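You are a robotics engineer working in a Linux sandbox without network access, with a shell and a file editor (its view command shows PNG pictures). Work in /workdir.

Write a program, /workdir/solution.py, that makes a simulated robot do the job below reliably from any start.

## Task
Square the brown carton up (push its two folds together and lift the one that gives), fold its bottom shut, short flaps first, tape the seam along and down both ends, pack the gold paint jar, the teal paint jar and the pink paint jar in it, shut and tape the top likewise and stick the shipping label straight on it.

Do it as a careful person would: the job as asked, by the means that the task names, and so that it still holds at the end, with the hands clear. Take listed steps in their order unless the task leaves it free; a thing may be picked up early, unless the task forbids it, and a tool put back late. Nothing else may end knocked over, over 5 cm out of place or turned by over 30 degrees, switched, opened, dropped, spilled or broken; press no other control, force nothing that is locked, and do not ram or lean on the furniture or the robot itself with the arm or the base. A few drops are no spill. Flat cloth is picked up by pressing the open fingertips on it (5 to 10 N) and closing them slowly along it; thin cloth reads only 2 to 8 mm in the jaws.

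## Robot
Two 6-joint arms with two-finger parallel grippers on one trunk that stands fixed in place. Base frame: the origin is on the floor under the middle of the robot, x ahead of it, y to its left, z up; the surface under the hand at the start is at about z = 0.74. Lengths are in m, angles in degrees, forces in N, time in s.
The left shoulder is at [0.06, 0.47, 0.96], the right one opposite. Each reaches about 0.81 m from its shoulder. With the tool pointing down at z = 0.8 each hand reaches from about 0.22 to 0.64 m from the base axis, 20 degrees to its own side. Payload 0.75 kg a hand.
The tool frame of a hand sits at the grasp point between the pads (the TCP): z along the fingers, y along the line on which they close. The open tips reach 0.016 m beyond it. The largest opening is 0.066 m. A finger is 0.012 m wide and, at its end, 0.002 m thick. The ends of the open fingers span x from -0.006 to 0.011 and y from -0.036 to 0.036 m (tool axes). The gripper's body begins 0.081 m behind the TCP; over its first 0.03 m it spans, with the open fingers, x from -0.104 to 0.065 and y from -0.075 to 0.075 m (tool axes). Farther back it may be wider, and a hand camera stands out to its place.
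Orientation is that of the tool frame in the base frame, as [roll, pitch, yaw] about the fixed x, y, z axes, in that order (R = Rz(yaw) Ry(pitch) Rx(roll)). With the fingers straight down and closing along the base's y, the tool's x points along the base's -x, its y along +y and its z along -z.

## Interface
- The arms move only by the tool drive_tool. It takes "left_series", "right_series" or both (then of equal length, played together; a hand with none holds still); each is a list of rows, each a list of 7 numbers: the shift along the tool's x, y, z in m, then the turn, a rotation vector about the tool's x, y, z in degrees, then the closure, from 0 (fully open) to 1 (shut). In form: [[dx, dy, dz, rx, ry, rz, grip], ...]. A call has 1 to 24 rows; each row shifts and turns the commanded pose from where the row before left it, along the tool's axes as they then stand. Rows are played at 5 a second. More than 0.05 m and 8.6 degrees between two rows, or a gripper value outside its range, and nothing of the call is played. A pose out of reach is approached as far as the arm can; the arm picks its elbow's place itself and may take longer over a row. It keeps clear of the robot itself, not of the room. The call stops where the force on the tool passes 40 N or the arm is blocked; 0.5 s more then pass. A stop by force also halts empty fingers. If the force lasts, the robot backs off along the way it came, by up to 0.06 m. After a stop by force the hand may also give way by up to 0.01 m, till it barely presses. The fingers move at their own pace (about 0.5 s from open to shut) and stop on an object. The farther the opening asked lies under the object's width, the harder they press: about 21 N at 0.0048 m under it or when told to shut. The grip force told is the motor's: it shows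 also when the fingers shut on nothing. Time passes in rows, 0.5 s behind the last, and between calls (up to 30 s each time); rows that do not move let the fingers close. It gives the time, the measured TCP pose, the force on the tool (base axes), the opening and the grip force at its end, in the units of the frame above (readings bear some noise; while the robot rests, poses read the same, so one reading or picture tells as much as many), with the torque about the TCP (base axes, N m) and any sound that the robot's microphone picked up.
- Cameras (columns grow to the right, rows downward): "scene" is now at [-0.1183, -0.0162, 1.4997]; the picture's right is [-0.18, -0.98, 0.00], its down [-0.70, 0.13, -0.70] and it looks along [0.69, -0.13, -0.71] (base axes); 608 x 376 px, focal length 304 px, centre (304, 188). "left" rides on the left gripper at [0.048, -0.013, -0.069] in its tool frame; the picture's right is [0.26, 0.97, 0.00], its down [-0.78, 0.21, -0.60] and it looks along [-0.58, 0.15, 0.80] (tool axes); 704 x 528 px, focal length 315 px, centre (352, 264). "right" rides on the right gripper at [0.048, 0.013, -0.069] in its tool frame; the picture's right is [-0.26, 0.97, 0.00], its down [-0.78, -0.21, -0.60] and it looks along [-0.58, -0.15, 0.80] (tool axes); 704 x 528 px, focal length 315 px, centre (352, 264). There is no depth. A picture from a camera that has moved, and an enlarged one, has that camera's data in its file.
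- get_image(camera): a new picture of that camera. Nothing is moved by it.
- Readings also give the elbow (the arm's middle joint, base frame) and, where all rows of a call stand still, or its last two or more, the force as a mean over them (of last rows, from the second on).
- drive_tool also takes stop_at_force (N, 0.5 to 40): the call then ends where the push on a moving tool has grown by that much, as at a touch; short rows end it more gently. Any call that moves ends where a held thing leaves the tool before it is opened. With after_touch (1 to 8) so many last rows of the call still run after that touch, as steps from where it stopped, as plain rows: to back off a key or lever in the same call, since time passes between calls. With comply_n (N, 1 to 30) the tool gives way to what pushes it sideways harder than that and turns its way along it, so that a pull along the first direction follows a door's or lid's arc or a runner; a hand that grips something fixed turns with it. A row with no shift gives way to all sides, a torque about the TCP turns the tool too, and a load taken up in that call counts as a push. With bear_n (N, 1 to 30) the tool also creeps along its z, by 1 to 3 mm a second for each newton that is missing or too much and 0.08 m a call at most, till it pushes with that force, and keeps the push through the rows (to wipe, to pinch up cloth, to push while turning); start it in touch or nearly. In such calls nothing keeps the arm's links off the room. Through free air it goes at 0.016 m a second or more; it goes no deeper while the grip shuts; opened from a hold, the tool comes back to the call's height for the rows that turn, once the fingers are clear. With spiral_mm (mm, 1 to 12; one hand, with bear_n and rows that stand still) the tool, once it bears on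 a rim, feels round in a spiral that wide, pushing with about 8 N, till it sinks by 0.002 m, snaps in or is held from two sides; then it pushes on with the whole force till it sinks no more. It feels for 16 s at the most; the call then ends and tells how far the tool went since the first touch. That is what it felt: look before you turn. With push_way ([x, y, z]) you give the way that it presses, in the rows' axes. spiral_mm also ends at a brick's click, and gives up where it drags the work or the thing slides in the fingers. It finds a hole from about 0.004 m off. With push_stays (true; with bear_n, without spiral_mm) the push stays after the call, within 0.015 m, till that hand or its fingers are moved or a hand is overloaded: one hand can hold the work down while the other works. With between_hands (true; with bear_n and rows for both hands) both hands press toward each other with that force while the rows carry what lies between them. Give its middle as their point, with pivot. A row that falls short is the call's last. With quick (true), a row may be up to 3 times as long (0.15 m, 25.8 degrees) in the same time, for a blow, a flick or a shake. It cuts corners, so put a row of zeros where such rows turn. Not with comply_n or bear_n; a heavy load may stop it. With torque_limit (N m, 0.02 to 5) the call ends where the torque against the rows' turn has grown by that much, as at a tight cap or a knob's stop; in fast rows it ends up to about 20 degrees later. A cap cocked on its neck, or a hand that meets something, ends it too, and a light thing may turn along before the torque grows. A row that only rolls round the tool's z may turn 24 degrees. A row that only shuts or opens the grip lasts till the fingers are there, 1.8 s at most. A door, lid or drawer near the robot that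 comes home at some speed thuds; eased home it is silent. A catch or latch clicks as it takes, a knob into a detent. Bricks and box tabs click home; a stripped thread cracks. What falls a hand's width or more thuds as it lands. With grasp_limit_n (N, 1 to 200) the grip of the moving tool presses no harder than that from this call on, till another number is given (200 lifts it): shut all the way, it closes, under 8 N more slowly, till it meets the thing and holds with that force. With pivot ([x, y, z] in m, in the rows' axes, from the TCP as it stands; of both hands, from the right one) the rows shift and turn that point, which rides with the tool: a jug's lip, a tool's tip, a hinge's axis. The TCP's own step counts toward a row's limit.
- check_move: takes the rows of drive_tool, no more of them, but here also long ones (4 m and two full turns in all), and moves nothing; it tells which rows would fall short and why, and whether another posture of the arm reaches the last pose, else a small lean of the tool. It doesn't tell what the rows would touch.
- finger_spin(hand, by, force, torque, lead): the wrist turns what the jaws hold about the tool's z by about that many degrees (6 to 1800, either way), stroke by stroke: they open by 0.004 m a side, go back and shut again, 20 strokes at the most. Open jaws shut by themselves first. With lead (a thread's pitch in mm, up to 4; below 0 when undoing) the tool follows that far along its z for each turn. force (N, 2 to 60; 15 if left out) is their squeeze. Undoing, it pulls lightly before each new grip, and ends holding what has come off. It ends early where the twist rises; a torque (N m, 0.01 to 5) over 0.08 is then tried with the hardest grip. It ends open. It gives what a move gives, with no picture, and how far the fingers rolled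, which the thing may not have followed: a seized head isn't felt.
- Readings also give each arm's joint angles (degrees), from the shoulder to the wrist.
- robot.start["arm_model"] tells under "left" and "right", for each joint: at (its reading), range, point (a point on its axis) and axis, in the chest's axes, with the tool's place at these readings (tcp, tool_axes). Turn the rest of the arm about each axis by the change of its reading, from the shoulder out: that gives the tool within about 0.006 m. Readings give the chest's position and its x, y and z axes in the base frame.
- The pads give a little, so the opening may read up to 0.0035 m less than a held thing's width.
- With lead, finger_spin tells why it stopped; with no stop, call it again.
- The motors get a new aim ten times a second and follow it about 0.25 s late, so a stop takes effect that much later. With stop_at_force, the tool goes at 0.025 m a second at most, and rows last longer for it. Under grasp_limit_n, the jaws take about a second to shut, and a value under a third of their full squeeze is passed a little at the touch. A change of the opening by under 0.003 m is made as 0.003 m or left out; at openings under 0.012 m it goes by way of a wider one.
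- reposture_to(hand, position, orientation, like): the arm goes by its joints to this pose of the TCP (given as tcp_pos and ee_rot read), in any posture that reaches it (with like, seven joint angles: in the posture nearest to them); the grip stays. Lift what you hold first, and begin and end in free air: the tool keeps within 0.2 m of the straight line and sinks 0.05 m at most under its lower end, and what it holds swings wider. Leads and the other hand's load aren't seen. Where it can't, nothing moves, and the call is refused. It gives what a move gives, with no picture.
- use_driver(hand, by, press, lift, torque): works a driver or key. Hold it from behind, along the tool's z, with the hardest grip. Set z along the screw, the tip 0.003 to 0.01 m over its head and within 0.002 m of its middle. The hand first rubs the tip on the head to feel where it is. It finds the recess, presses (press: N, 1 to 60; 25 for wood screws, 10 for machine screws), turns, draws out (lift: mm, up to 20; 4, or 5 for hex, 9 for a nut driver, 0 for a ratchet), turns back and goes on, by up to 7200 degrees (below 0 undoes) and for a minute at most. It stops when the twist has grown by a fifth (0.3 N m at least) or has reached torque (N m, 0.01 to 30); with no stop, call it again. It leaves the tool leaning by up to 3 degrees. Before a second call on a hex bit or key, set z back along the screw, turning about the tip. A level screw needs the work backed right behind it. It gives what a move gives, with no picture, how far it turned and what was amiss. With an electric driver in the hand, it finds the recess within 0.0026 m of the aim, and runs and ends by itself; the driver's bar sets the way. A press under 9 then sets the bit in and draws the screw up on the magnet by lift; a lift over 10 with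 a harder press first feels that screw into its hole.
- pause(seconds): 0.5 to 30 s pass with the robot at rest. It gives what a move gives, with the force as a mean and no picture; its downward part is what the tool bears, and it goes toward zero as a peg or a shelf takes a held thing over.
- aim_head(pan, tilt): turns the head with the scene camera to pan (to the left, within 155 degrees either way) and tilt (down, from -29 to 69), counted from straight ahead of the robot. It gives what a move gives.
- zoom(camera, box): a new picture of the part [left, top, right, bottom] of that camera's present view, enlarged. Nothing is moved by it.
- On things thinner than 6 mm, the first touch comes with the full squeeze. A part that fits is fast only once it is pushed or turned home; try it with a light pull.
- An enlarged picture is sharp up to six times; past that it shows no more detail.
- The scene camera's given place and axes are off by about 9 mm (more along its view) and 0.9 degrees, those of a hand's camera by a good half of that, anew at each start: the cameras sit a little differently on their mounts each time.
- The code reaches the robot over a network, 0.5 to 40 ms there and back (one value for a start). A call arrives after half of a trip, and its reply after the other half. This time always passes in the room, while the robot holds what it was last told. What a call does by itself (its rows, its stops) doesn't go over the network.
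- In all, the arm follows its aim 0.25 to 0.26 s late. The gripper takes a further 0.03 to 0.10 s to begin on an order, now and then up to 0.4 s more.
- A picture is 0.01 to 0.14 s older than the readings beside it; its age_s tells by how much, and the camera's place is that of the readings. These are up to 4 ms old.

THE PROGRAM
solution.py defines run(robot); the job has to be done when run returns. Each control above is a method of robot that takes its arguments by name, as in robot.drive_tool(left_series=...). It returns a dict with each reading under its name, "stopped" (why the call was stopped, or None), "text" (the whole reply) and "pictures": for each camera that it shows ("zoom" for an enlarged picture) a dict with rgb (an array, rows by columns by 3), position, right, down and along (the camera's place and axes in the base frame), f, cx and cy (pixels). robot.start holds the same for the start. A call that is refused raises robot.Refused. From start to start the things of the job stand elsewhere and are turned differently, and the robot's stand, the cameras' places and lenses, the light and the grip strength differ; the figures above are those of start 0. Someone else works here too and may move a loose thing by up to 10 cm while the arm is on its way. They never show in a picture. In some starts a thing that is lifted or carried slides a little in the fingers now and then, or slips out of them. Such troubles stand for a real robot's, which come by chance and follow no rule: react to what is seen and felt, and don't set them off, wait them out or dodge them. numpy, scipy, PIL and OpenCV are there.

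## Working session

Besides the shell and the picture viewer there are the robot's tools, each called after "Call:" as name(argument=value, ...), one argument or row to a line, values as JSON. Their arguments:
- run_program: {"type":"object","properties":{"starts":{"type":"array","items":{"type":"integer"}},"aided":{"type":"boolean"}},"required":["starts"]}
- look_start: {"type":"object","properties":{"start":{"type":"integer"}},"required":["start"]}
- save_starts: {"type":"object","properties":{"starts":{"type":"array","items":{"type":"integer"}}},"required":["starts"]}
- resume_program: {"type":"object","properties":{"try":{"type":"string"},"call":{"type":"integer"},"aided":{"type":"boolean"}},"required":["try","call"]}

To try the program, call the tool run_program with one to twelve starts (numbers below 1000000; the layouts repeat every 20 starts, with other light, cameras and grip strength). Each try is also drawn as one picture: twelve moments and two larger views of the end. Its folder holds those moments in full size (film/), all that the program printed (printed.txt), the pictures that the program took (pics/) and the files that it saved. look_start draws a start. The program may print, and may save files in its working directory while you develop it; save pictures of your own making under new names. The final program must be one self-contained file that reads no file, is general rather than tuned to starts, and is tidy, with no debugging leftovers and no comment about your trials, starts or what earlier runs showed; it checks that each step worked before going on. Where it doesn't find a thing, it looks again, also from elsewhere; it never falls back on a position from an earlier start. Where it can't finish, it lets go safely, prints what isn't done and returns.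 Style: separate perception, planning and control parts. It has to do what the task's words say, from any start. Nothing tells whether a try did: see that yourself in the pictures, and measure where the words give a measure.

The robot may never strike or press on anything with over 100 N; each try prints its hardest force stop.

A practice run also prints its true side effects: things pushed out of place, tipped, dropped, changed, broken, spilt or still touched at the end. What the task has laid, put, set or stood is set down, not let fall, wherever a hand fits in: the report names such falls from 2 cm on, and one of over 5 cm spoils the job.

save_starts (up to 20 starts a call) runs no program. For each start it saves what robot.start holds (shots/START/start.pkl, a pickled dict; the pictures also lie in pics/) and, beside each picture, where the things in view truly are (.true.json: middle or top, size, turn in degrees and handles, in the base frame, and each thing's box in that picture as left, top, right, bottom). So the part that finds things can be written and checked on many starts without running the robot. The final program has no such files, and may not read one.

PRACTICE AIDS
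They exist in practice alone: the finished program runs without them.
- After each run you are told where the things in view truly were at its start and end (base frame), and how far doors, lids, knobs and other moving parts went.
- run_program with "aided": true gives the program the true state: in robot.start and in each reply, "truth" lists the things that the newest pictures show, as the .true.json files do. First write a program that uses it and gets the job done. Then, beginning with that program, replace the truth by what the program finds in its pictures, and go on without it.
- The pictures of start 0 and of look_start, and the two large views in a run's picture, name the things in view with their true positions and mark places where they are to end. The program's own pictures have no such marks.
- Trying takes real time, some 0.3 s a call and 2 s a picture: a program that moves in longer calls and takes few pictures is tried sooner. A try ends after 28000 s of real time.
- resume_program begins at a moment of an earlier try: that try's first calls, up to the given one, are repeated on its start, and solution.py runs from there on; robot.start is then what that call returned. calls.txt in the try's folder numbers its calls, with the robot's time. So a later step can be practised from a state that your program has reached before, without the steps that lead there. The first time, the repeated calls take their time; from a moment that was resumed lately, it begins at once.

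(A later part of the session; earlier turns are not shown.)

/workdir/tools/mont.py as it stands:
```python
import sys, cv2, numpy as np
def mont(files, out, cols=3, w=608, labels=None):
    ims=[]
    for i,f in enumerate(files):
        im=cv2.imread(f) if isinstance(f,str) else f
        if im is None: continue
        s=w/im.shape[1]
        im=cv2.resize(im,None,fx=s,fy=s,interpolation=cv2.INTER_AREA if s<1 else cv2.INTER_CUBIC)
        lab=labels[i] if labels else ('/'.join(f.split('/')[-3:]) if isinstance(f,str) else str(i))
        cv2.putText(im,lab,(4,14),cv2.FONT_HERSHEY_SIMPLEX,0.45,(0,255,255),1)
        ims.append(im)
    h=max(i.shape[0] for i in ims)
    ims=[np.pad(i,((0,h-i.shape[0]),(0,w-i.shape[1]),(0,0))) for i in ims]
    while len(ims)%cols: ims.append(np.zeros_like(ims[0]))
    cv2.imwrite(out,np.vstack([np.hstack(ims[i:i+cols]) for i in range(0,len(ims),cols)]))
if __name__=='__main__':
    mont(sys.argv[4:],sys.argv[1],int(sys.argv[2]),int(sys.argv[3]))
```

Call:
run_program(
  starts=[198,199,200,201,202,203,204,205,215],
)

```text
start 198: the program ran to its end; ended at 1178 s after 644 calls; force stops 0; side effects: none; picture: runs/127_start198/film.png
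truly, at the start (base frame, m): brown carton middle [0.436, -0.112, 0.742], turned -100.0 degrees; gold paint jar middle [0.547, 0.131, 0.772], turned -164.0 degrees; brown carton inside top [0.394, -0.104, 0.818], turned -100.0 degrees; teal paint jar middle [0.367, 0.12, 0.772], turned -176.0 degrees; pink paint jar middle [0.457, 0.157, 0.772], turned 91.0 degrees; shipping label middle [0.659, 0.201, 0.815], turned -77.0 degrees; brown carton left bottom flap middle [0.361, -0.063, 0.748], turned to 0.0 degrees (shut 90.0, open 0.0); brown carton front bottom flap middle [0.351, -0.097, 0.742], turned to 0.0 degrees (shut 90.0, open 0.0); brown carton left wall middle [0.442, -0.077, 0.748], turned to 2.0 degrees (shut 90.0, open 0.0); brown carton back bottom flap middle [0.325, -0.244, 0.751], turned to 0.0 degrees (shut 90.0, open 0.0); brown carton back wall middle [0.41, -0.259, 0.751], turned to 178.0 degrees (shut 90.0, open 0.0); brown carton left top flap middle [0.523, -0.091, 0.748], turned to 0.0 degrees (shut 90.0, open 0.0); brown carton front top flap middle [0.521, -0.126, 0.742], turned to 0.0 degrees (shut 90.0, open 0.0); brown carton back top flap middle [0.495, -0.274, 0.751], turned to 0.0 degrees (shut 90.0, open 0.0); purple t-shirt middle [0.449, 0.403, 0.761], its own corners (two of the hem, then the upper outer ends) [[0.406, 0.395, 0.745], [0.392, 0.422, 0.742], [0.435, 0.358, 0.741], [0.392, 0.476, 0.741]], the middle of its top edge [0.488, 0.392, 0.746], 27% lying open; carton leaflet middle [0.735, -0.148, 0.873], turned -90.0 degrees
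truly, at the end (base frame, m): brown carton middle [0.429, -0.038, 0.79], turned -40.0 degrees; gold paint jar middle [0.412, -0.06, 0.776], turned -134.0 degrees; teal paint jar middle [0.347, -0.134, 0.775], turned -101.0 degrees; pink paint jar middle [0.383, -0.102, 0.775], turned 120.0 degrees; shipping label middle [0.395, -0.075, 0.841], turned -128.0 degrees
truly, parts that move: brown carton left bottom flap turns from 90 (shut) to 0 (open) degrees: 0 at the start, -7.8 to 172 on the way, 89.7 at the end; brown carton front bottom flap turns from 90 (shut) to 0 (open) degrees: 0 at the start, -1.5 to 90.1 on the way, 89.9 at the end; brown carton left wall turns from 90 (shut) to 0 (open) degrees: 2 at the start, 2 to 130.2 on the way, 87.5 at the end; brown carton back bottom flap turns from 90 (shut) to 0 (open) degrees: 0 at the start, -1.5 to 90.4 on the way, 89.9 at the end; brown carton back wall turns from 90 (shut) to 0 (open) degrees: 178 at the start, 49.8 to 178 on the way, 92.5 at the end; brown carton left top flap turns from 90 (shut) to 0 (open) degrees: 0 at the start, -9.6 to 172 on the way, 93.8 at the end; brown carton front top flap turns from 90 (shut) to 0 (open) degrees: 0 at the start, -0.5 to 90.4 on the way, 90.4 at the end; brown carton back top flap turns from 90 (shut) to 0 (open) degrees: 0 at the start, -0.6 to 89.9 on the way, 89.4 at the end
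Trying to pack the pink jar: the jar was moved.
The carton is packed, taped and labelled.

start 199: the program ran to its end; ended at 1241 s after 682 calls; force stops 0; side effects: none; picture: runs/127_start199/film.png
truly, at the start (base frame, m): brown carton middle [0.411, -0.256, 0.742], turned -92.0 degrees; gold paint jar middle [0.484, 0.01, 0.772], turned 166.0 degrees; brown carton inside top [0.369, -0.254, 0.818], turned -92.0 degrees; teal paint jar middle [0.323, 0.04, 0.772], turned -159.0 degrees; pink paint jar middle [0.318, -0.069, 0.772], turned -52.0 degrees; shipping label middle [0.612, 0.053, 0.815], turned -103.0 degrees; brown carton back top flap middle [0.492, -0.409, 0.751], turned to 0.0 degrees (shut 90.0, open 0.0); brown carton back wall middle [0.406, -0.406, 0.751], turned to 178.0 degrees (shut 90.0, open 0.0); carton leaflet middle [0.668, -0.263, 0.873], turned -90.0 degrees; brown carton front top flap middle [0.498, -0.259, 0.742], turned to 0.0 degrees (shut 90.0, open 0.0); brown carton left top flap middle [0.495, -0.224, 0.748], turned to 0.0 degrees (shut 90.0, open 0.0); brown carton left wall middle [0.413, -0.221, 0.748], turned to 2.0 degrees (shut 90.0, open 0.0); brown carton back bottom flap middle [0.319, -0.402, 0.751], turned to 0.0 degrees (shut 90.0, open 0.0); purple t-shirt middle [0.399, 0.253, 0.761], its own corners (two of the hem, then the upper outer ends) [[0.356, 0.245, 0.745], [0.342, 0.272, 0.742], [0.385, 0.208, 0.741], [0.342, 0.326, 0.741]], the middle of its top edge [0.438, 0.242, 0.746], 27% lying open; brown carton front bottom flap middle [0.325, -0.253, 0.742], turned to 0.0 degrees (shut 90.0, open 0.0); brown carton left bottom flap middle [0.33, -0.218, 0.748], turned to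 0.0 degrees (shut 90.0, open 0.0)
truly, at the end (base frame, m): brown carton middle [0.433, -0.037, 0.79], turned -35.0 degrees; gold paint jar middle [0.416, -0.056, 0.776], turned -173.0 degrees; teal paint jar middle [0.352, -0.135, 0.775], turned -74.0 degrees; pink paint jar middle [0.391, -0.107, 0.775], turned 31.0 degrees; shipping label middle [0.402, -0.072, 0.84], turned -126.0 degrees
truly, parts that move: brown carton back top flap turns from 90 (shut) to 0 (open) degrees: 0 at the start, 0 to 90.3 on the way, 89.6 at the end; brown carton back wall turns from 90 (shut) to 0 (open) degrees: 178 at the start, 47 to 178 on the way, 88.9 at the end; brown carton front top flap turns from 90 (shut) to 0 (open) degrees: 0 at the start, 0 to 90.3 on the way, 90.3 at the end; brown carton left top flap turns from 90 (shut) to 0 (open) degrees: 0 at the start, -7 to 172 on the way, 90 at the end; brown carton left wall turns from 90 (shut) to 0 (open) degrees: 2 at the start, 2 to 133 on the way, 91.1 at the end; brown carton back bottom flap turns from 90 (shut) to 0 (open) degrees: 0 at the start, 0 to 90.4 on the way, 89.9 at the end; brown carton front bottom flap turns from 90 (shut) to 0 (open) degrees: 0 at the start, 0 to 90.5 on the way, 89.9 at the end; brown carton left bottom flap turns from 90 (shut) to 0 (open) degrees: 0 at the start, -8.1 to 172 on the way, 89.7 at the end
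Trying to move the teal jar aside: the jar was moved.
Trying to move the teal jar aside: the jar is not in the hand.
The carton is packed, taped and labelled.

start 200: the program ran to its end; ended at 1449 s after 803 calls; force stops 0; side effects: none; picture: runs/127_start200/film.png
truly, at the start (base frame, m): brown carton middle [0.302, -0.197, 0.742], turned -87.0 degrees; gold paint jar middle [0.435, 0.032, 0.772], turned -5.0 degrees; brown carton inside top [0.26, -0.199, 0.818], turned -87.0 degrees; teal paint jar middle [0.349, 0.06, 0.772], turned 4.0 degrees; pink paint jar middle [0.36, -0.034, 0.772], turned -32.0 degrees; shipping label middle [0.536, 0.032, 0.815], turned -88.0 degrees; purple t-shirt middle [0.349, 0.253, 0.761], its own corners (two of the hem, then the upper outer ends) [[0.306, 0.245, 0.745], [0.292, 0.272, 0.742], [0.335, 0.208, 0.741], [0.292, 0.327, 0.741]], the middle of its top edge [0.388, 0.242, 0.746], 27% lying open; label feeder middle [0.562, 0.033, 0.777], turned -88.0 degrees; brown carton back wall middle [0.31, -0.346, 0.751], turned to 178.0 degrees (shut 90.0, open 0.0); brown carton left wall middle [0.3, -0.162, 0.748], turned to 2.0 degrees (shut 90.0, open 0.0); brown carton back top flap middle [0.396, -0.342, 0.751], turned to 0.0 degrees (shut 90.0, open 0.0); brown carton front top flap middle [0.388, -0.192, 0.742], turned to 0.0 degrees (shut 90.0, open 0.0); brown carton left top flap middle [0.382, -0.157, 0.748], turned to 0.0 degrees (shut 90.0, open 0.0); brown carton back bottom flap middle [0.223, -0.351, 0.751], turned to 0.0 degrees (shut 90.0, open 0.0); brown carton left bottom flap middle [0.217, -0.166, 0.748], turned to 0.0 degrees (shut 90.0, open 0.0); carton leaflet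 middle [0.637, -0.276, 0.873], turned -94.0 degrees
truly, at the end (base frame, m): brown carton middle [0.405, -0.074, 0.79], turned -45.0 degrees; gold paint jar middle [0.384, -0.091, 0.775], turned 8.0 degrees; teal paint jar middle [0.314, -0.161, 0.776], turned 91.0 degrees; pink paint jar middle [0.354, -0.131, 0.775], turned 36.0 degrees; shipping label middle [0.378, -0.103, 0.839], turned -134.0 degrees
truly, parts that move: brown carton back wall turns from 90 (shut) to 0 (open) degrees: 178 at the start, 45 to 178 on the way, 90.5 at the end; brown carton left wall turns from 90 (shut) to 0 (open) degrees: 2 at the start, 2 to 135 on the way, 89.5 at the end; brown carton back top flap turns from 90 (shut) to 0 (open) degrees: 0 at the start, -1.9 to 91.3 on the way, 90.6 at the end; brown carton front top flap turns from 90 (shut) to 0 (open) degrees: 0 at the start, -0.5 to 91.6 on the way, 91.3 at the end; brown carton left top flap turns from 90 (shut) to 0 (open) degrees: 0 at the start, -8.1 to 172 on the way, 107.6 at the end; brown carton back bottom flap turns from 90 (shut) to 0 (open) degrees: 0 at the start, 0 to 90.5 on the way, 90 at the end; brown carton left bottom flap turns from 90 (shut) to 0 (open) degrees: 0 at the start, -6.8 to 172 on the way, 89.7 at the end; brown carton front bottom flap turns from 90 (shut) to 0 (open) degrees: 0 at the start, -0.3 to 90.5 on the way, 90 at the end
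Trying to shut and tape the bottom: the tape did not stick to the far wall.
Trying to shut and tape the bottom: the tape did not stick to the far wall.
Trying to pack the teal jar: the jar is not in the hand.
The carton is packed, taped and labelled.

start 201: the program ran to its end; ended at 1198 s after 665 calls; force stops 0; side effects: none; picture: runs/127_start201/film.png
truly, at the start (base frame, m): gold paint jar middle [0.353, 0.092, 0.772], turned 133.0 degrees; brown carton inside top [0.369, -0.216, 0.818], turned -99.0 degrees; teal paint jar middle [0.503, 0.153, 0.772], turned 133.0 degrees; pink paint jar middle [0.468, -0.009, 0.772], turned -176.0 degrees; shipping label middle [0.622, 0.057, 0.815], turned -99.0 degrees; brown carton left bottom flap middle [0.335, -0.175, 0.748], turned to 0.0 degrees (shut 90.0, open 0.0); brown carton front bottom flap middle [0.325, -0.209, 0.742], turned to 0.0 degrees (shut 90.0, open 0.0); brown carton left wall middle [0.416, -0.189, 0.748], turned to 2.0 degrees (shut 90.0, open 0.0); brown carton back bottom flap middle [0.3, -0.357, 0.751], turned to 0.0 degrees (shut 90.0, open 0.0); brown carton back wall middle [0.386, -0.371, 0.751], turned to 178.0 degrees (shut 90.0, open 0.0); brown carton left top flap middle [0.497, -0.202, 0.748], turned to 0.0 degrees (shut 90.0, open 0.0); brown carton front top flap middle [0.495, -0.237, 0.742], turned to 0.0 degrees (shut 90.0, open 0.0); brown carton back top flap middle [0.471, -0.385, 0.751], turned to 0.0 degrees (shut 90.0, open 0.0); carton leaflet middle [0.697, -0.25, 0.873], turned -90.0 degrees
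truly, at the end (base frame, m): brown carton middle [0.433, -0.04, 0.79], turned -39.0 degrees; gold paint jar middle [0.417, -0.06, 0.775], turned -151.0 degrees; teal paint jar middle [0.351, -0.137, 0.775], turned -165.0 degrees; pink paint jar middle [0.39, -0.105, 0.775], turned 155.0 degrees; shipping label middle [0.402, -0.072, 0.84], turned -127.0 degrees
truly, parts that move: brown carton left bottom flap turns from 90 (shut) to 0 (open) degrees: 0 at the start, -8.5 to 172 on the way, 99 at the end; brown carton front bottom flap turns from 90 (shut) to 0 (open) degrees: 0 at the start, 0 to 91 on the way, 90 at the end; brown carton left wall turns from 90 (shut) to 0 (open) degrees: 2 at the start, 2 to 132.6 on the way, 89.2 at the end; brown carton back bottom flap turns from 90 (shut) to 0 (open) degrees: 0 at the start, 0 to 91 on the way, 90 at the end; brown carton back wall turns from 90 (shut) to 0 (open) degrees: 178 at the start, 47.4 to 178 on the way, 90.8 at the end; brown carton left top flap turns from 90 (shut) to 0 (open) degrees: 0 at the start, -6.9 to 172 on the way, 102.3 at the end; brown carton front top flap turns from 90 (shut) to 0 (open) degrees: 0 at the start, -1.5 to 91 on the way, 90.9 at the end; brown carton back top flap turns from 90 (shut) to 0 (open) degrees: 0 at the start, -0.2 to 91 on the way, 90.3 at the end
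Trying to square the carton: the carton is not square.
The carton is packed, taped and labelled.

start 202: the program ran to its end; ended at 1217 s after 672 calls; force stops 0; side effects: none; picture: runs/127_start202/film.png
truly, at the start (base frame, m): brown carton middle [0.378, -0.175, 0.742], turned -90.0 degrees; gold paint jar middle [0.423, 0.154, 0.772], turned 150.0 degrees; brown carton inside top [0.336, -0.175, 0.818], turned -90.0 degrees; teal paint jar middle [0.307, 0.054, 0.772], turned 155.0 degrees; pink paint jar middle [0.405, -0.013, 0.772], turned -124.0 degrees; shipping label middle [0.52, 0.08, 0.815], turned -90.0 degrees; brown carton back wall middle [0.378, -0.325, 0.751], turned to 178.0 degrees (shut 90.0, open 0.0); brown carton left wall middle [0.378, -0.14, 0.748], turned to 2.0 degrees (shut 90.0, open 0.0); brown carton front bottom flap middle [0.292, -0.175, 0.742], turned to 0.0 degrees (shut 90.0, open 0.0); brown carton back bottom flap middle [0.292, -0.325, 0.751], turned to 0.0 degrees (shut 90.0, open 0.0); brown carton left bottom flap middle [0.296, -0.14, 0.748], turned to 0.0 degrees (shut 90.0, open 0.0); brown carton front top flap middle [0.464, -0.175, 0.742], turned to 0.0 degrees (shut 90.0, open 0.0); brown carton left top flap middle [0.46, -0.14, 0.748], turned to 0.0 degrees (shut 90.0, open 0.0); brown carton back top flap middle [0.464, -0.325, 0.751], turned to 0.0 degrees (shut 90.0, open 0.0); carton leaflet middle [0.647, -0.25, 0.873], turned -90.0 degrees; purple t-shirt middle [0.349, 0.303, 0.761], its own corners (two of the hem, then the upper outer ends) [[0.306, 0.295, 0.745], [0.292, 0.322, 0.742], [0.335, 0.258, 0.741], [0.292, 0.377, 0.741]], the middle of its top edge [0.388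, 0.292, 0.746], 27% lying open
truly, at the end (base frame, m): brown carton middle [0.419, -0.06, 0.79], turned -41.0 degrees; gold paint jar middle [0.404, -0.083, 0.776], turned -102.0 degrees; teal paint jar middle [0.333, -0.155, 0.776], turned -129.0 degrees; pink paint jar middle [0.375, -0.123, 0.775], turned -45.0 degrees; shipping label middle [0.39, -0.095, 0.84], turned -129.0 degrees
truly, parts that move: brown carton back wall turns from 90 (shut) to 0 (open) degrees: 178 at the start, 46.8 to 178 on the way, 90.6 at the end; brown carton left wall turns from 90 (shut) to 0 (open) degrees: 2 at the start, 2 to 133.2 on the way, 89.4 at the end; brown carton front bottom flap turns from 90 (shut) to 0 (open) degrees: 0 at the start, 0 to 90.5 on the way, 89.9 at the end; brown carton back bottom flap turns from 90 (shut) to 0 (open) degrees: 0 at the start, 0 to 90.5 on the way, 89.9 at the end; brown carton left bottom flap turns from 90 (shut) to 0 (open) degrees: 0 at the start, -9.7 to 172 on the way, 89.7 at the end; brown carton front top flap turns from 90 (shut) to 0 (open) degrees: 0 at the start, -0.5 to 90.3 on the way, 90.3 at the end; brown carton left top flap turns from 90 (shut) to 0 (open) degrees: 0 at the start, -8 to 172 on the way, 90 at the end; brown carton back top flap turns from 90 (shut) to 0 (open) degrees: 0 at the start, -1.7 to 90.3 on the way, 89.7 at the end
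Trying to pack the gold jar: the jar was moved.
The carton is packed, taped and labelled.

start 203: the program ran to its end; ended at 221 s after 112 calls; force stops 0; side effects: none; picture: runs/127_start203/film.png
truly, at the start (base frame, m): brown carton middle [0.384, -0.034, 0.742], turned -114.0 degrees; gold paint jar middle [0.442, 0.161, 0.772], turned 173.0 degrees; brown carton inside top [0.345, -0.017, 0.818], turned -114.0 degrees; teal paint jar middle [0.394, 0.262, 0.772], turned -50.0 degrees; pink paint jar middle [0.309, 0.227, 0.772], turned 51.0 degrees; shipping label middle [0.557, 0.248, 0.815], turned -104.0 degrees; brown carton left wall middle [0.398, -0.002, 0.748], turned to 2.0 degrees (shut 90.0, open 0.0); brown carton front bottom flap middle [0.305, 0.001, 0.742], turned to 0.0 degrees (shut 90.0, open 0.0); brown carton left bottom flap middle [0.323, 0.032, 0.748], turned to 0.0 degrees (shut 90.0, open 0.0); brown carton back wall middle [0.323, -0.171, 0.751], turned to 178.0 degrees (shut 90.0, open 0.0); brown carton left top flap middle [0.473, -0.035, 0.748], turned to 0.0 degrees (shut 90.0, open 0.0); brown carton front top flap middle [0.463, -0.069, 0.742], turned to 0.0 degrees (shut 90.0, open 0.0); brown carton back bottom flap middle [0.244, -0.135, 0.751], turned to 0.0 degrees (shut 90.0, open 0.0); brown carton back top flap middle [0.402, -0.206, 0.751], turned to 0.0 degrees (shut 90.0, open 0.0); carton leaflet middle [0.636, -0.09, 0.873], turned -91.0 degrees; purple t-shirt middle [0.349, 0.453, 0.761], its own corners (two of the hem, then the upper outer ends) [[0.306, 0.445, 0.745], [0.292, 0.472, 0.742], [0.335, 0.408, 0.741], [0.292, 0.526, 0.741]], the middle of its top edge [0.388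, 0.442, 0.746], 27% lying open
truly, at the end (base frame, m): gold paint jar middle [0.449, 0.247, 0.763], turned -57.0 degrees; brown carton inside top [0.345, -0.017, 0.818], turned -114.0 degrees; teal paint jar middle [0.393, 0.263, 0.772], turned -51.0 degrees; pink paint jar middle [0.309, 0.227, 0.772], turned 51.0 degrees; shipping label middle [0.557, 0.248, 0.815], turned -104.0 degrees
truly, parts that move: brown carton left wall turns from 90 (shut) to 0 (open) degrees: 2 at the start, 2 to 2 on the way, 2 at the end; brown carton front bottom flap turns from 90 (shut) to 0 (open) degrees: 0 at the start, 0 to 0 on the way, 0 at the end; brown carton left bottom flap turns from 90 (shut) to 0 (open) degrees: 0 at the start, 0 to 0 on the way, 0 at the end; brown carton back wall turns from 90 (shut) to 0 (open) degrees: 178 at the start, 178 to 178 on the way, 178 at the end; brown carton left top flap turns from 90 (shut) to 0 (open) degrees: 0 at the start, 0 to 0 on the way, 0 at the end; brown carton front top flap turns from 90 (shut) to 0 (open) degrees: 0 at the start, 0 to 0 on the way, 0 at the end; brown carton back bottom flap turns from 90 (shut) to 0 (open) degrees: 0 at the start, 0 to 0 on the way, 0 at the end; brown carton back top flap turns from 90 (shut) to 0 (open) degrees: 0 at the start, 0 to 0 on the way, 0 at the end
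Trying to move the gold jar aside: the jar is not in the hand.
Trying to move the gold jar aside: the gold jar is not to be seen.
Trying to move the gold jar aside: the jar was moved.
Trying to move the gold jar aside: the jar was moved.
Not done: move the gold jar aside, move the teal jar aside, move the pink jar aside, open the carton, stand the carton up, square the carton, fold the bottom's short flaps, shut and tape the bottom, tip the carton on its side, stand the carton on its bottom, pack the gold jar, pack the teal jar, pack the pink jar, set the carton for taping, fold the top's short flaps, shut and tape the top, stick the label on, leave the tape gun in its place.

start 204: the program ran to its end; ended at 1253 s after 678 calls; force stops 0; side effects: none; picture: runs/127_start204/film.png
truly, at the start (base frame, m): brown carton middle [0.328, -0.14, 0.742], turned -77.0 degrees; gold paint jar middle [0.354, 0.198, 0.772], turned 76.0 degrees; brown carton inside top [0.287, -0.15, 0.818], turned -77.0 degrees; teal paint jar middle [0.25, 0.099, 0.772], turned -153.0 degrees; pink paint jar middle [0.356, 0.043, 0.772], turned -96.0 degrees; shipping label middle [0.473, 0.154, 0.815], turned -84.0 degrees; brown carton left top flap middle [0.401, -0.088, 0.748], turned to 0.0 degrees (shut 90.0, open 0.0); brown carton front top flap middle [0.412, -0.121, 0.742], turned to 0.0 degrees (shut 90.0, open 0.0); brown carton left wall middle [0.32, -0.106, 0.748], turned to 2.0 degrees (shut 90.0, open 0.0); brown carton back top flap middle [0.445, -0.268, 0.751], turned to 0.0 degrees (shut 90.0, open 0.0); brown carton back wall middle [0.361, -0.287, 0.751], turned to 178.0 degrees (shut 90.0, open 0.0); brown carton left bottom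 flap middle [0.24, -0.124, 0.748], turned to 0.0 degrees (shut 90.0, open 0.0); brown carton front bottom flap middle [0.244, -0.159, 0.742], turned to 0.0 degrees (shut 90.0, open 0.0); carton leaflet middle [0.632, -0.168, 0.873], turned -93.0 degrees; brown carton back bottom flap middle [0.276, -0.305, 0.751], turned to 0.0 degrees (shut 90.0, open 0.0); label feeder middle [0.499, 0.157, 0.777], turned -84.0 degrees
truly, at the end (base frame, m): brown carton middle [0.399, -0.069, 0.79], turned -40.0 degrees; gold paint jar middle [0.379, -0.087, 0.775], turned -151.0 degrees; teal paint jar middle [0.312, -0.163, 0.775], turned -160.0 degrees; pink paint jar middle [0.352, -0.131, 0.775], turned -131.0 degrees; shipping label middle [0.365, -0.102, 0.839], turned -129.0 degrees
truly, parts that move: brown carton left top flap turns from 90 (shut) to 0 (open) degrees: 0 at the start, -6.8 to 171.3 on the way, 102.1 at the end; brown carton front top flap turns from 90 (shut) to 0 (open) degrees: 0 at the start, -1.5 to 91.1 on the way, 91 at the end; brown carton left wall turns from 90 (shut) to 0 (open) degrees: 2 at the start, 2 to 129.3 on the way, 89.8 at the end; brown carton back top flap turns from 90 (shut) to 0 (open) degrees: 0 at the start, -0.1 to 91 on the way, 90.3 at the end; brown carton back wall turns from 90 (shut) to 0 (open) degrees: 178 at the start, 50.7 to 178 on the way, 90.2 at the end; brown carton left bottom flap turns from 90 (shut) to 0 (open) degrees: 0 at the start, -7.5 to 172 on the way, 98.7 at the end; brown carton front bottom flap turns from 90 (shut) to 0 (open) degrees: 0 at the start, -1.5 to 91.1 on the way, 90 at the end; brown carton back bottom flap turns from 90 (shut) to 0 (open) degrees: 0 at the start, -1.4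 to 91.1 on the way, 90 at the end
Trying to move the gold jar aside: the jar was moved.
Trying to pack the pink jar: the jar is not in the hand.
The carton is packed, taped and labelled.

start 205: the program ran to its end; ended at 1194 s after 663 calls; force stops 0; side effects: none; picture: runs/127_start205/film.png
truly, at the start (base frame, m): brown carton middle [0.434, -0.163, 0.742], turned -94.0 degrees; gold paint jar middle [0.418, 0.122, 0.772], turned 7.0 degrees; brown carton inside top [0.392, -0.16, 0.818], turned -94.0 degrees; teal paint jar middle [0.329, 0.074, 0.772], turned -33.0 degrees; pink paint jar middle [0.45, 0.039, 0.772], turned 170.0 degrees; shipping label middle [0.618, 0.073, 0.815], turned -72.0 degrees; purple t-shirt middle [0.399, 0.303, 0.761], its own corners (two of the hem, then the upper outer ends) [[0.356, 0.295, 0.745], [0.342, 0.322, 0.742], [0.385, 0.258, 0.741], [0.342, 0.377, 0.741]], the middle of its top edge [0.438, 0.292, 0.746], 27% lying open; brown carton left bottom flap middle [0.354, -0.122, 0.748], turned to 0.0 degrees (shut 90.0, open 0.0); brown carton front bottom flap middle [0.348, -0.157, 0.742], turned to 0.0 degrees (shut 90.0, open 0.0); brown carton left wall middle [0.436, -0.128, 0.748], turned to 2.0 degrees (shut 90.0, open 0.0); brown carton back bottom flap middle [0.339, -0.307, 0.751], turned to 0.0 degrees (shut 90.0, open 0.0); brown carton back wall middle [0.425, -0.312, 0.751], turned to 178.0 degrees (shut 90.0, open 0.0); label feeder middle [0.643, 0.081, 0.777], turned -72.0 degrees; brown carton left top flap middle [0.519, -0.133, 0.748], turned to 0.0 degrees (shut 90.0, open 0.0); brown carton front top flap middle [0.52, -0.168, 0.742], turned to 0.0 degrees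 (shut 90.0, open 0.0); brown carton back top flap middle [0.511, -0.318, 0.751], turned to 0.0 degrees (shut 90.0, open 0.0)
truly, at the end (base frame, m): brown carton middle [0.429, -0.048, 0.79], turned -39.0 degrees; gold paint jar middle [0.412, -0.068, 0.775], turned 80.0 degrees; teal paint jar middle [0.346, -0.145, 0.776], turned 56.0 degrees; pink paint jar middle [0.386, -0.112, 0.775], turned -116.0 degrees; shipping label middle [0.401, -0.083, 0.84], turned -128.0 degrees
truly, parts that move: brown carton left bottom flap turns from 90 (shut) to 0 (open) degrees: 0 at the start, -11.1 to 172 on the way, 89.7 at the end; brown carton front bottom flap turns from 90 (shut) to 0 (open) degrees: 0 at the start, 0 to 90.4 on the way, 89.9 at the end; brown carton left wall turns from 90 (shut) to 0 (open) degrees: 2 at the start, 2 to 133.4 on the way, 88.6 at the end; brown carton back bottom flap turns from 90 (shut) to 0 (open) degrees: 0 at the start, 0 to 90.5 on the way, 89.9 at the end; brown carton back wall turns from 90 (shut) to 0 (open) degrees: 178 at the start, 46.6 to 178 on the way, 91.4 at the end; brown carton left top flap turns from 90 (shut) to 0 (open) degrees: 0 at the start, -7.3 to 172 on the way, 101.8 at the end; brown carton front top flap turns from 90 (shut) to 0 (open) degrees: 0 at the start, -0.5 to 90.9 on the way, 90.8 at the end; brown carton back top flap turns from 90 (shut) to 0 (open) degrees: 0 at the start, -1.4 to 90.8 on the way, 90.1 at the end
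The carton is packed, taped and labelled.

start 215: the program ran to its end; ended at 1198 s after 659 calls; force stops 0; side effects: none; picture: runs/127_start215/film.png
truly, at the start (base frame, m): brown carton middle [0.376, -0.257, 0.742], turned -94.0 degrees; gold paint jar middle [0.358, -0.052, 0.772], turned -14.0 degrees; brown carton inside top [0.334, -0.255, 0.818], turned -94.0 degrees; teal paint jar middle [0.417, 0.106, 0.772], turned 7.0 degrees; pink paint jar middle [0.443, -0.057, 0.772], turned 130.0 degrees; shipping label middle [0.587, 0.064, 0.815], turned -83.0 degrees; brown carton back top flap middle [0.453, -0.412, 0.751], turned to 0.0 degrees (shut 90.0, open 0.0); brown carton back wall middle [0.366, -0.407, 0.751], turned to 178.0 degrees (shut 90.0, open 0.0); brown carton front top flap middle [0.462, -0.263, 0.742], turned to 0.0 degrees (shut 90.0, open 0.0); brown carton left top flap middle [0.46, -0.228, 0.748], turned to 0.0 degrees (shut 90.0, open 0.0); brown carton left wall middle [0.378, -0.222, 0.748], turned to 2.0 degrees (shut 90.0, open 0.0); brown carton back bottom flap middle [0.28, -0.402, 0.751], turned to 0.0 degrees (shut 90.0, open 0.0); brown carton front bottom flap middle [0.29, -0.252, 0.742], turned to 0.0 degrees (shut 90.0, open 0.0); brown carton left bottom flap middle [0.296, -0.217, 0.748], turned to 0.0 degrees (shut 90.0, open 0.0); carton leaflet middle [0.678, -0.278, 0.873], turned -89.0 degrees; red tape gun middle [0.47, -0.617, 0.769], turned 13.0 degrees
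truly, at the end (base frame, m): brown carton middle [0.434, -0.043, 0.79], turned -37.0 degrees; gold paint jar middle [0.417, -0.065, 0.776], turned 79.0 degrees; teal paint jar middle [0.355, -0.142, 0.775], turned 72.0 degrees; pink paint jar middle [0.387, -0.108, 0.775], turned -157.0 degrees; shipping label middle [0.402, -0.076, 0.84], turned -126.0 degrees
truly, parts that move: brown carton back top flap turns from 90 (shut) to 0 (open) degrees: 0 at the start, -0.7 to 90.1 on the way, 89.4 at the end; brown carton back wall turns from 90 (shut) to 0 (open) degrees: 178 at the start, 49.9 to 178 on the way, 89 at the end; brown carton front top flap turns from 90 (shut) to 0 (open) degrees: 0 at the start, -1.4 to 90.6 on the way, 90.6 at the end; brown carton left top flap turns from 90 (shut) to 0 (open) degrees: 0 at the start, -7 to 172 on the way, 96.3 at the end; brown carton left wall turns from 90 (shut) to 0 (open) degrees: 2 at the start, 2 to 130.1 on the way, 91 at the end; brown carton back bottom flap turns from 90 (shut) to 0 (open) degrees: 0 at the start, -1.5 to 90.8 on the way, 89.9 at the end; brown carton front bottom flap turns from 90 (shut) to 0 (open) degrees: 0 at the start, -1.5 to 90.5 on the way, 89.9 at the end; brown carton left bottom flap turns from 90 (shut) to 0 (open) degrees: 0 at the start, -8.9 to 169.8 on the way, 97.3 at the end
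The carton is packed, taped and labelled.
```

```bash
cd /workdir; cmp solution.py /tmp/final_127.py && echo same; F=""; for d in runs/126_start197 runs/127_start{198,199,200,201,202,204,205,215}; do F="$F $(ls $d/pics/*.png | tail -1)"; done; python3 tools/mont.py /tmp/end.png 4 440 $F $(ls runs/127_start203/pics/*.png | sed -n '12,14p')
```

```text
same
```

View /tmp/end.png

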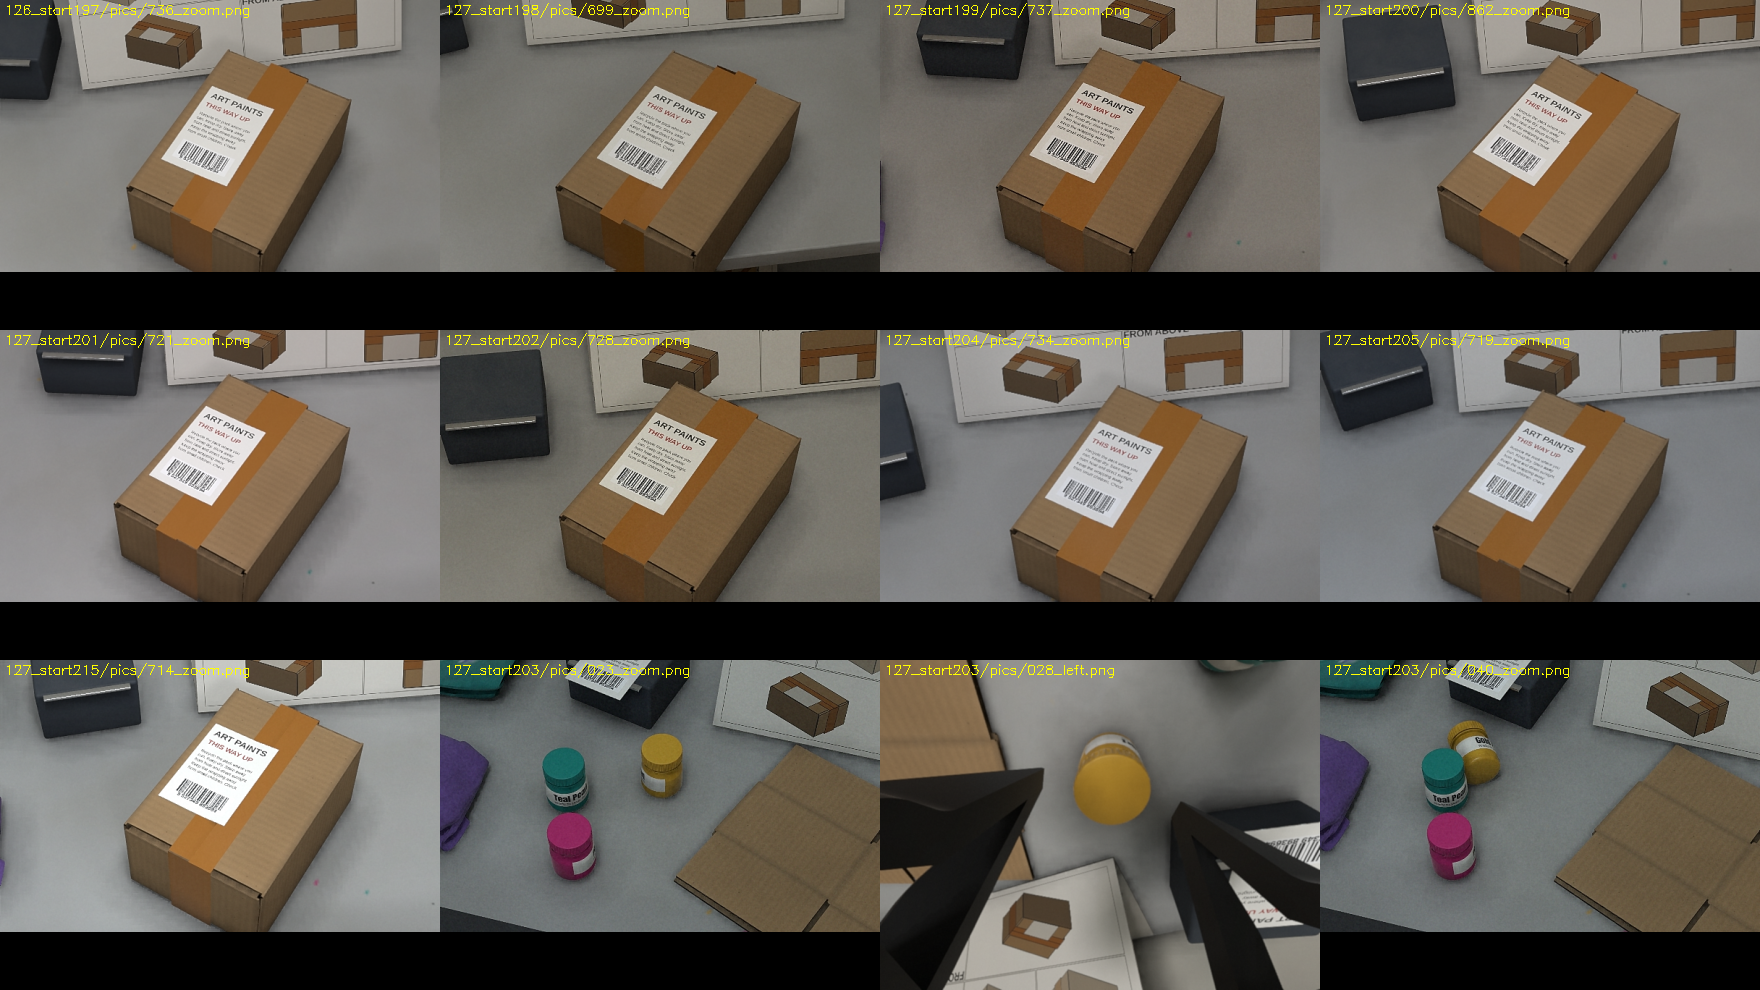

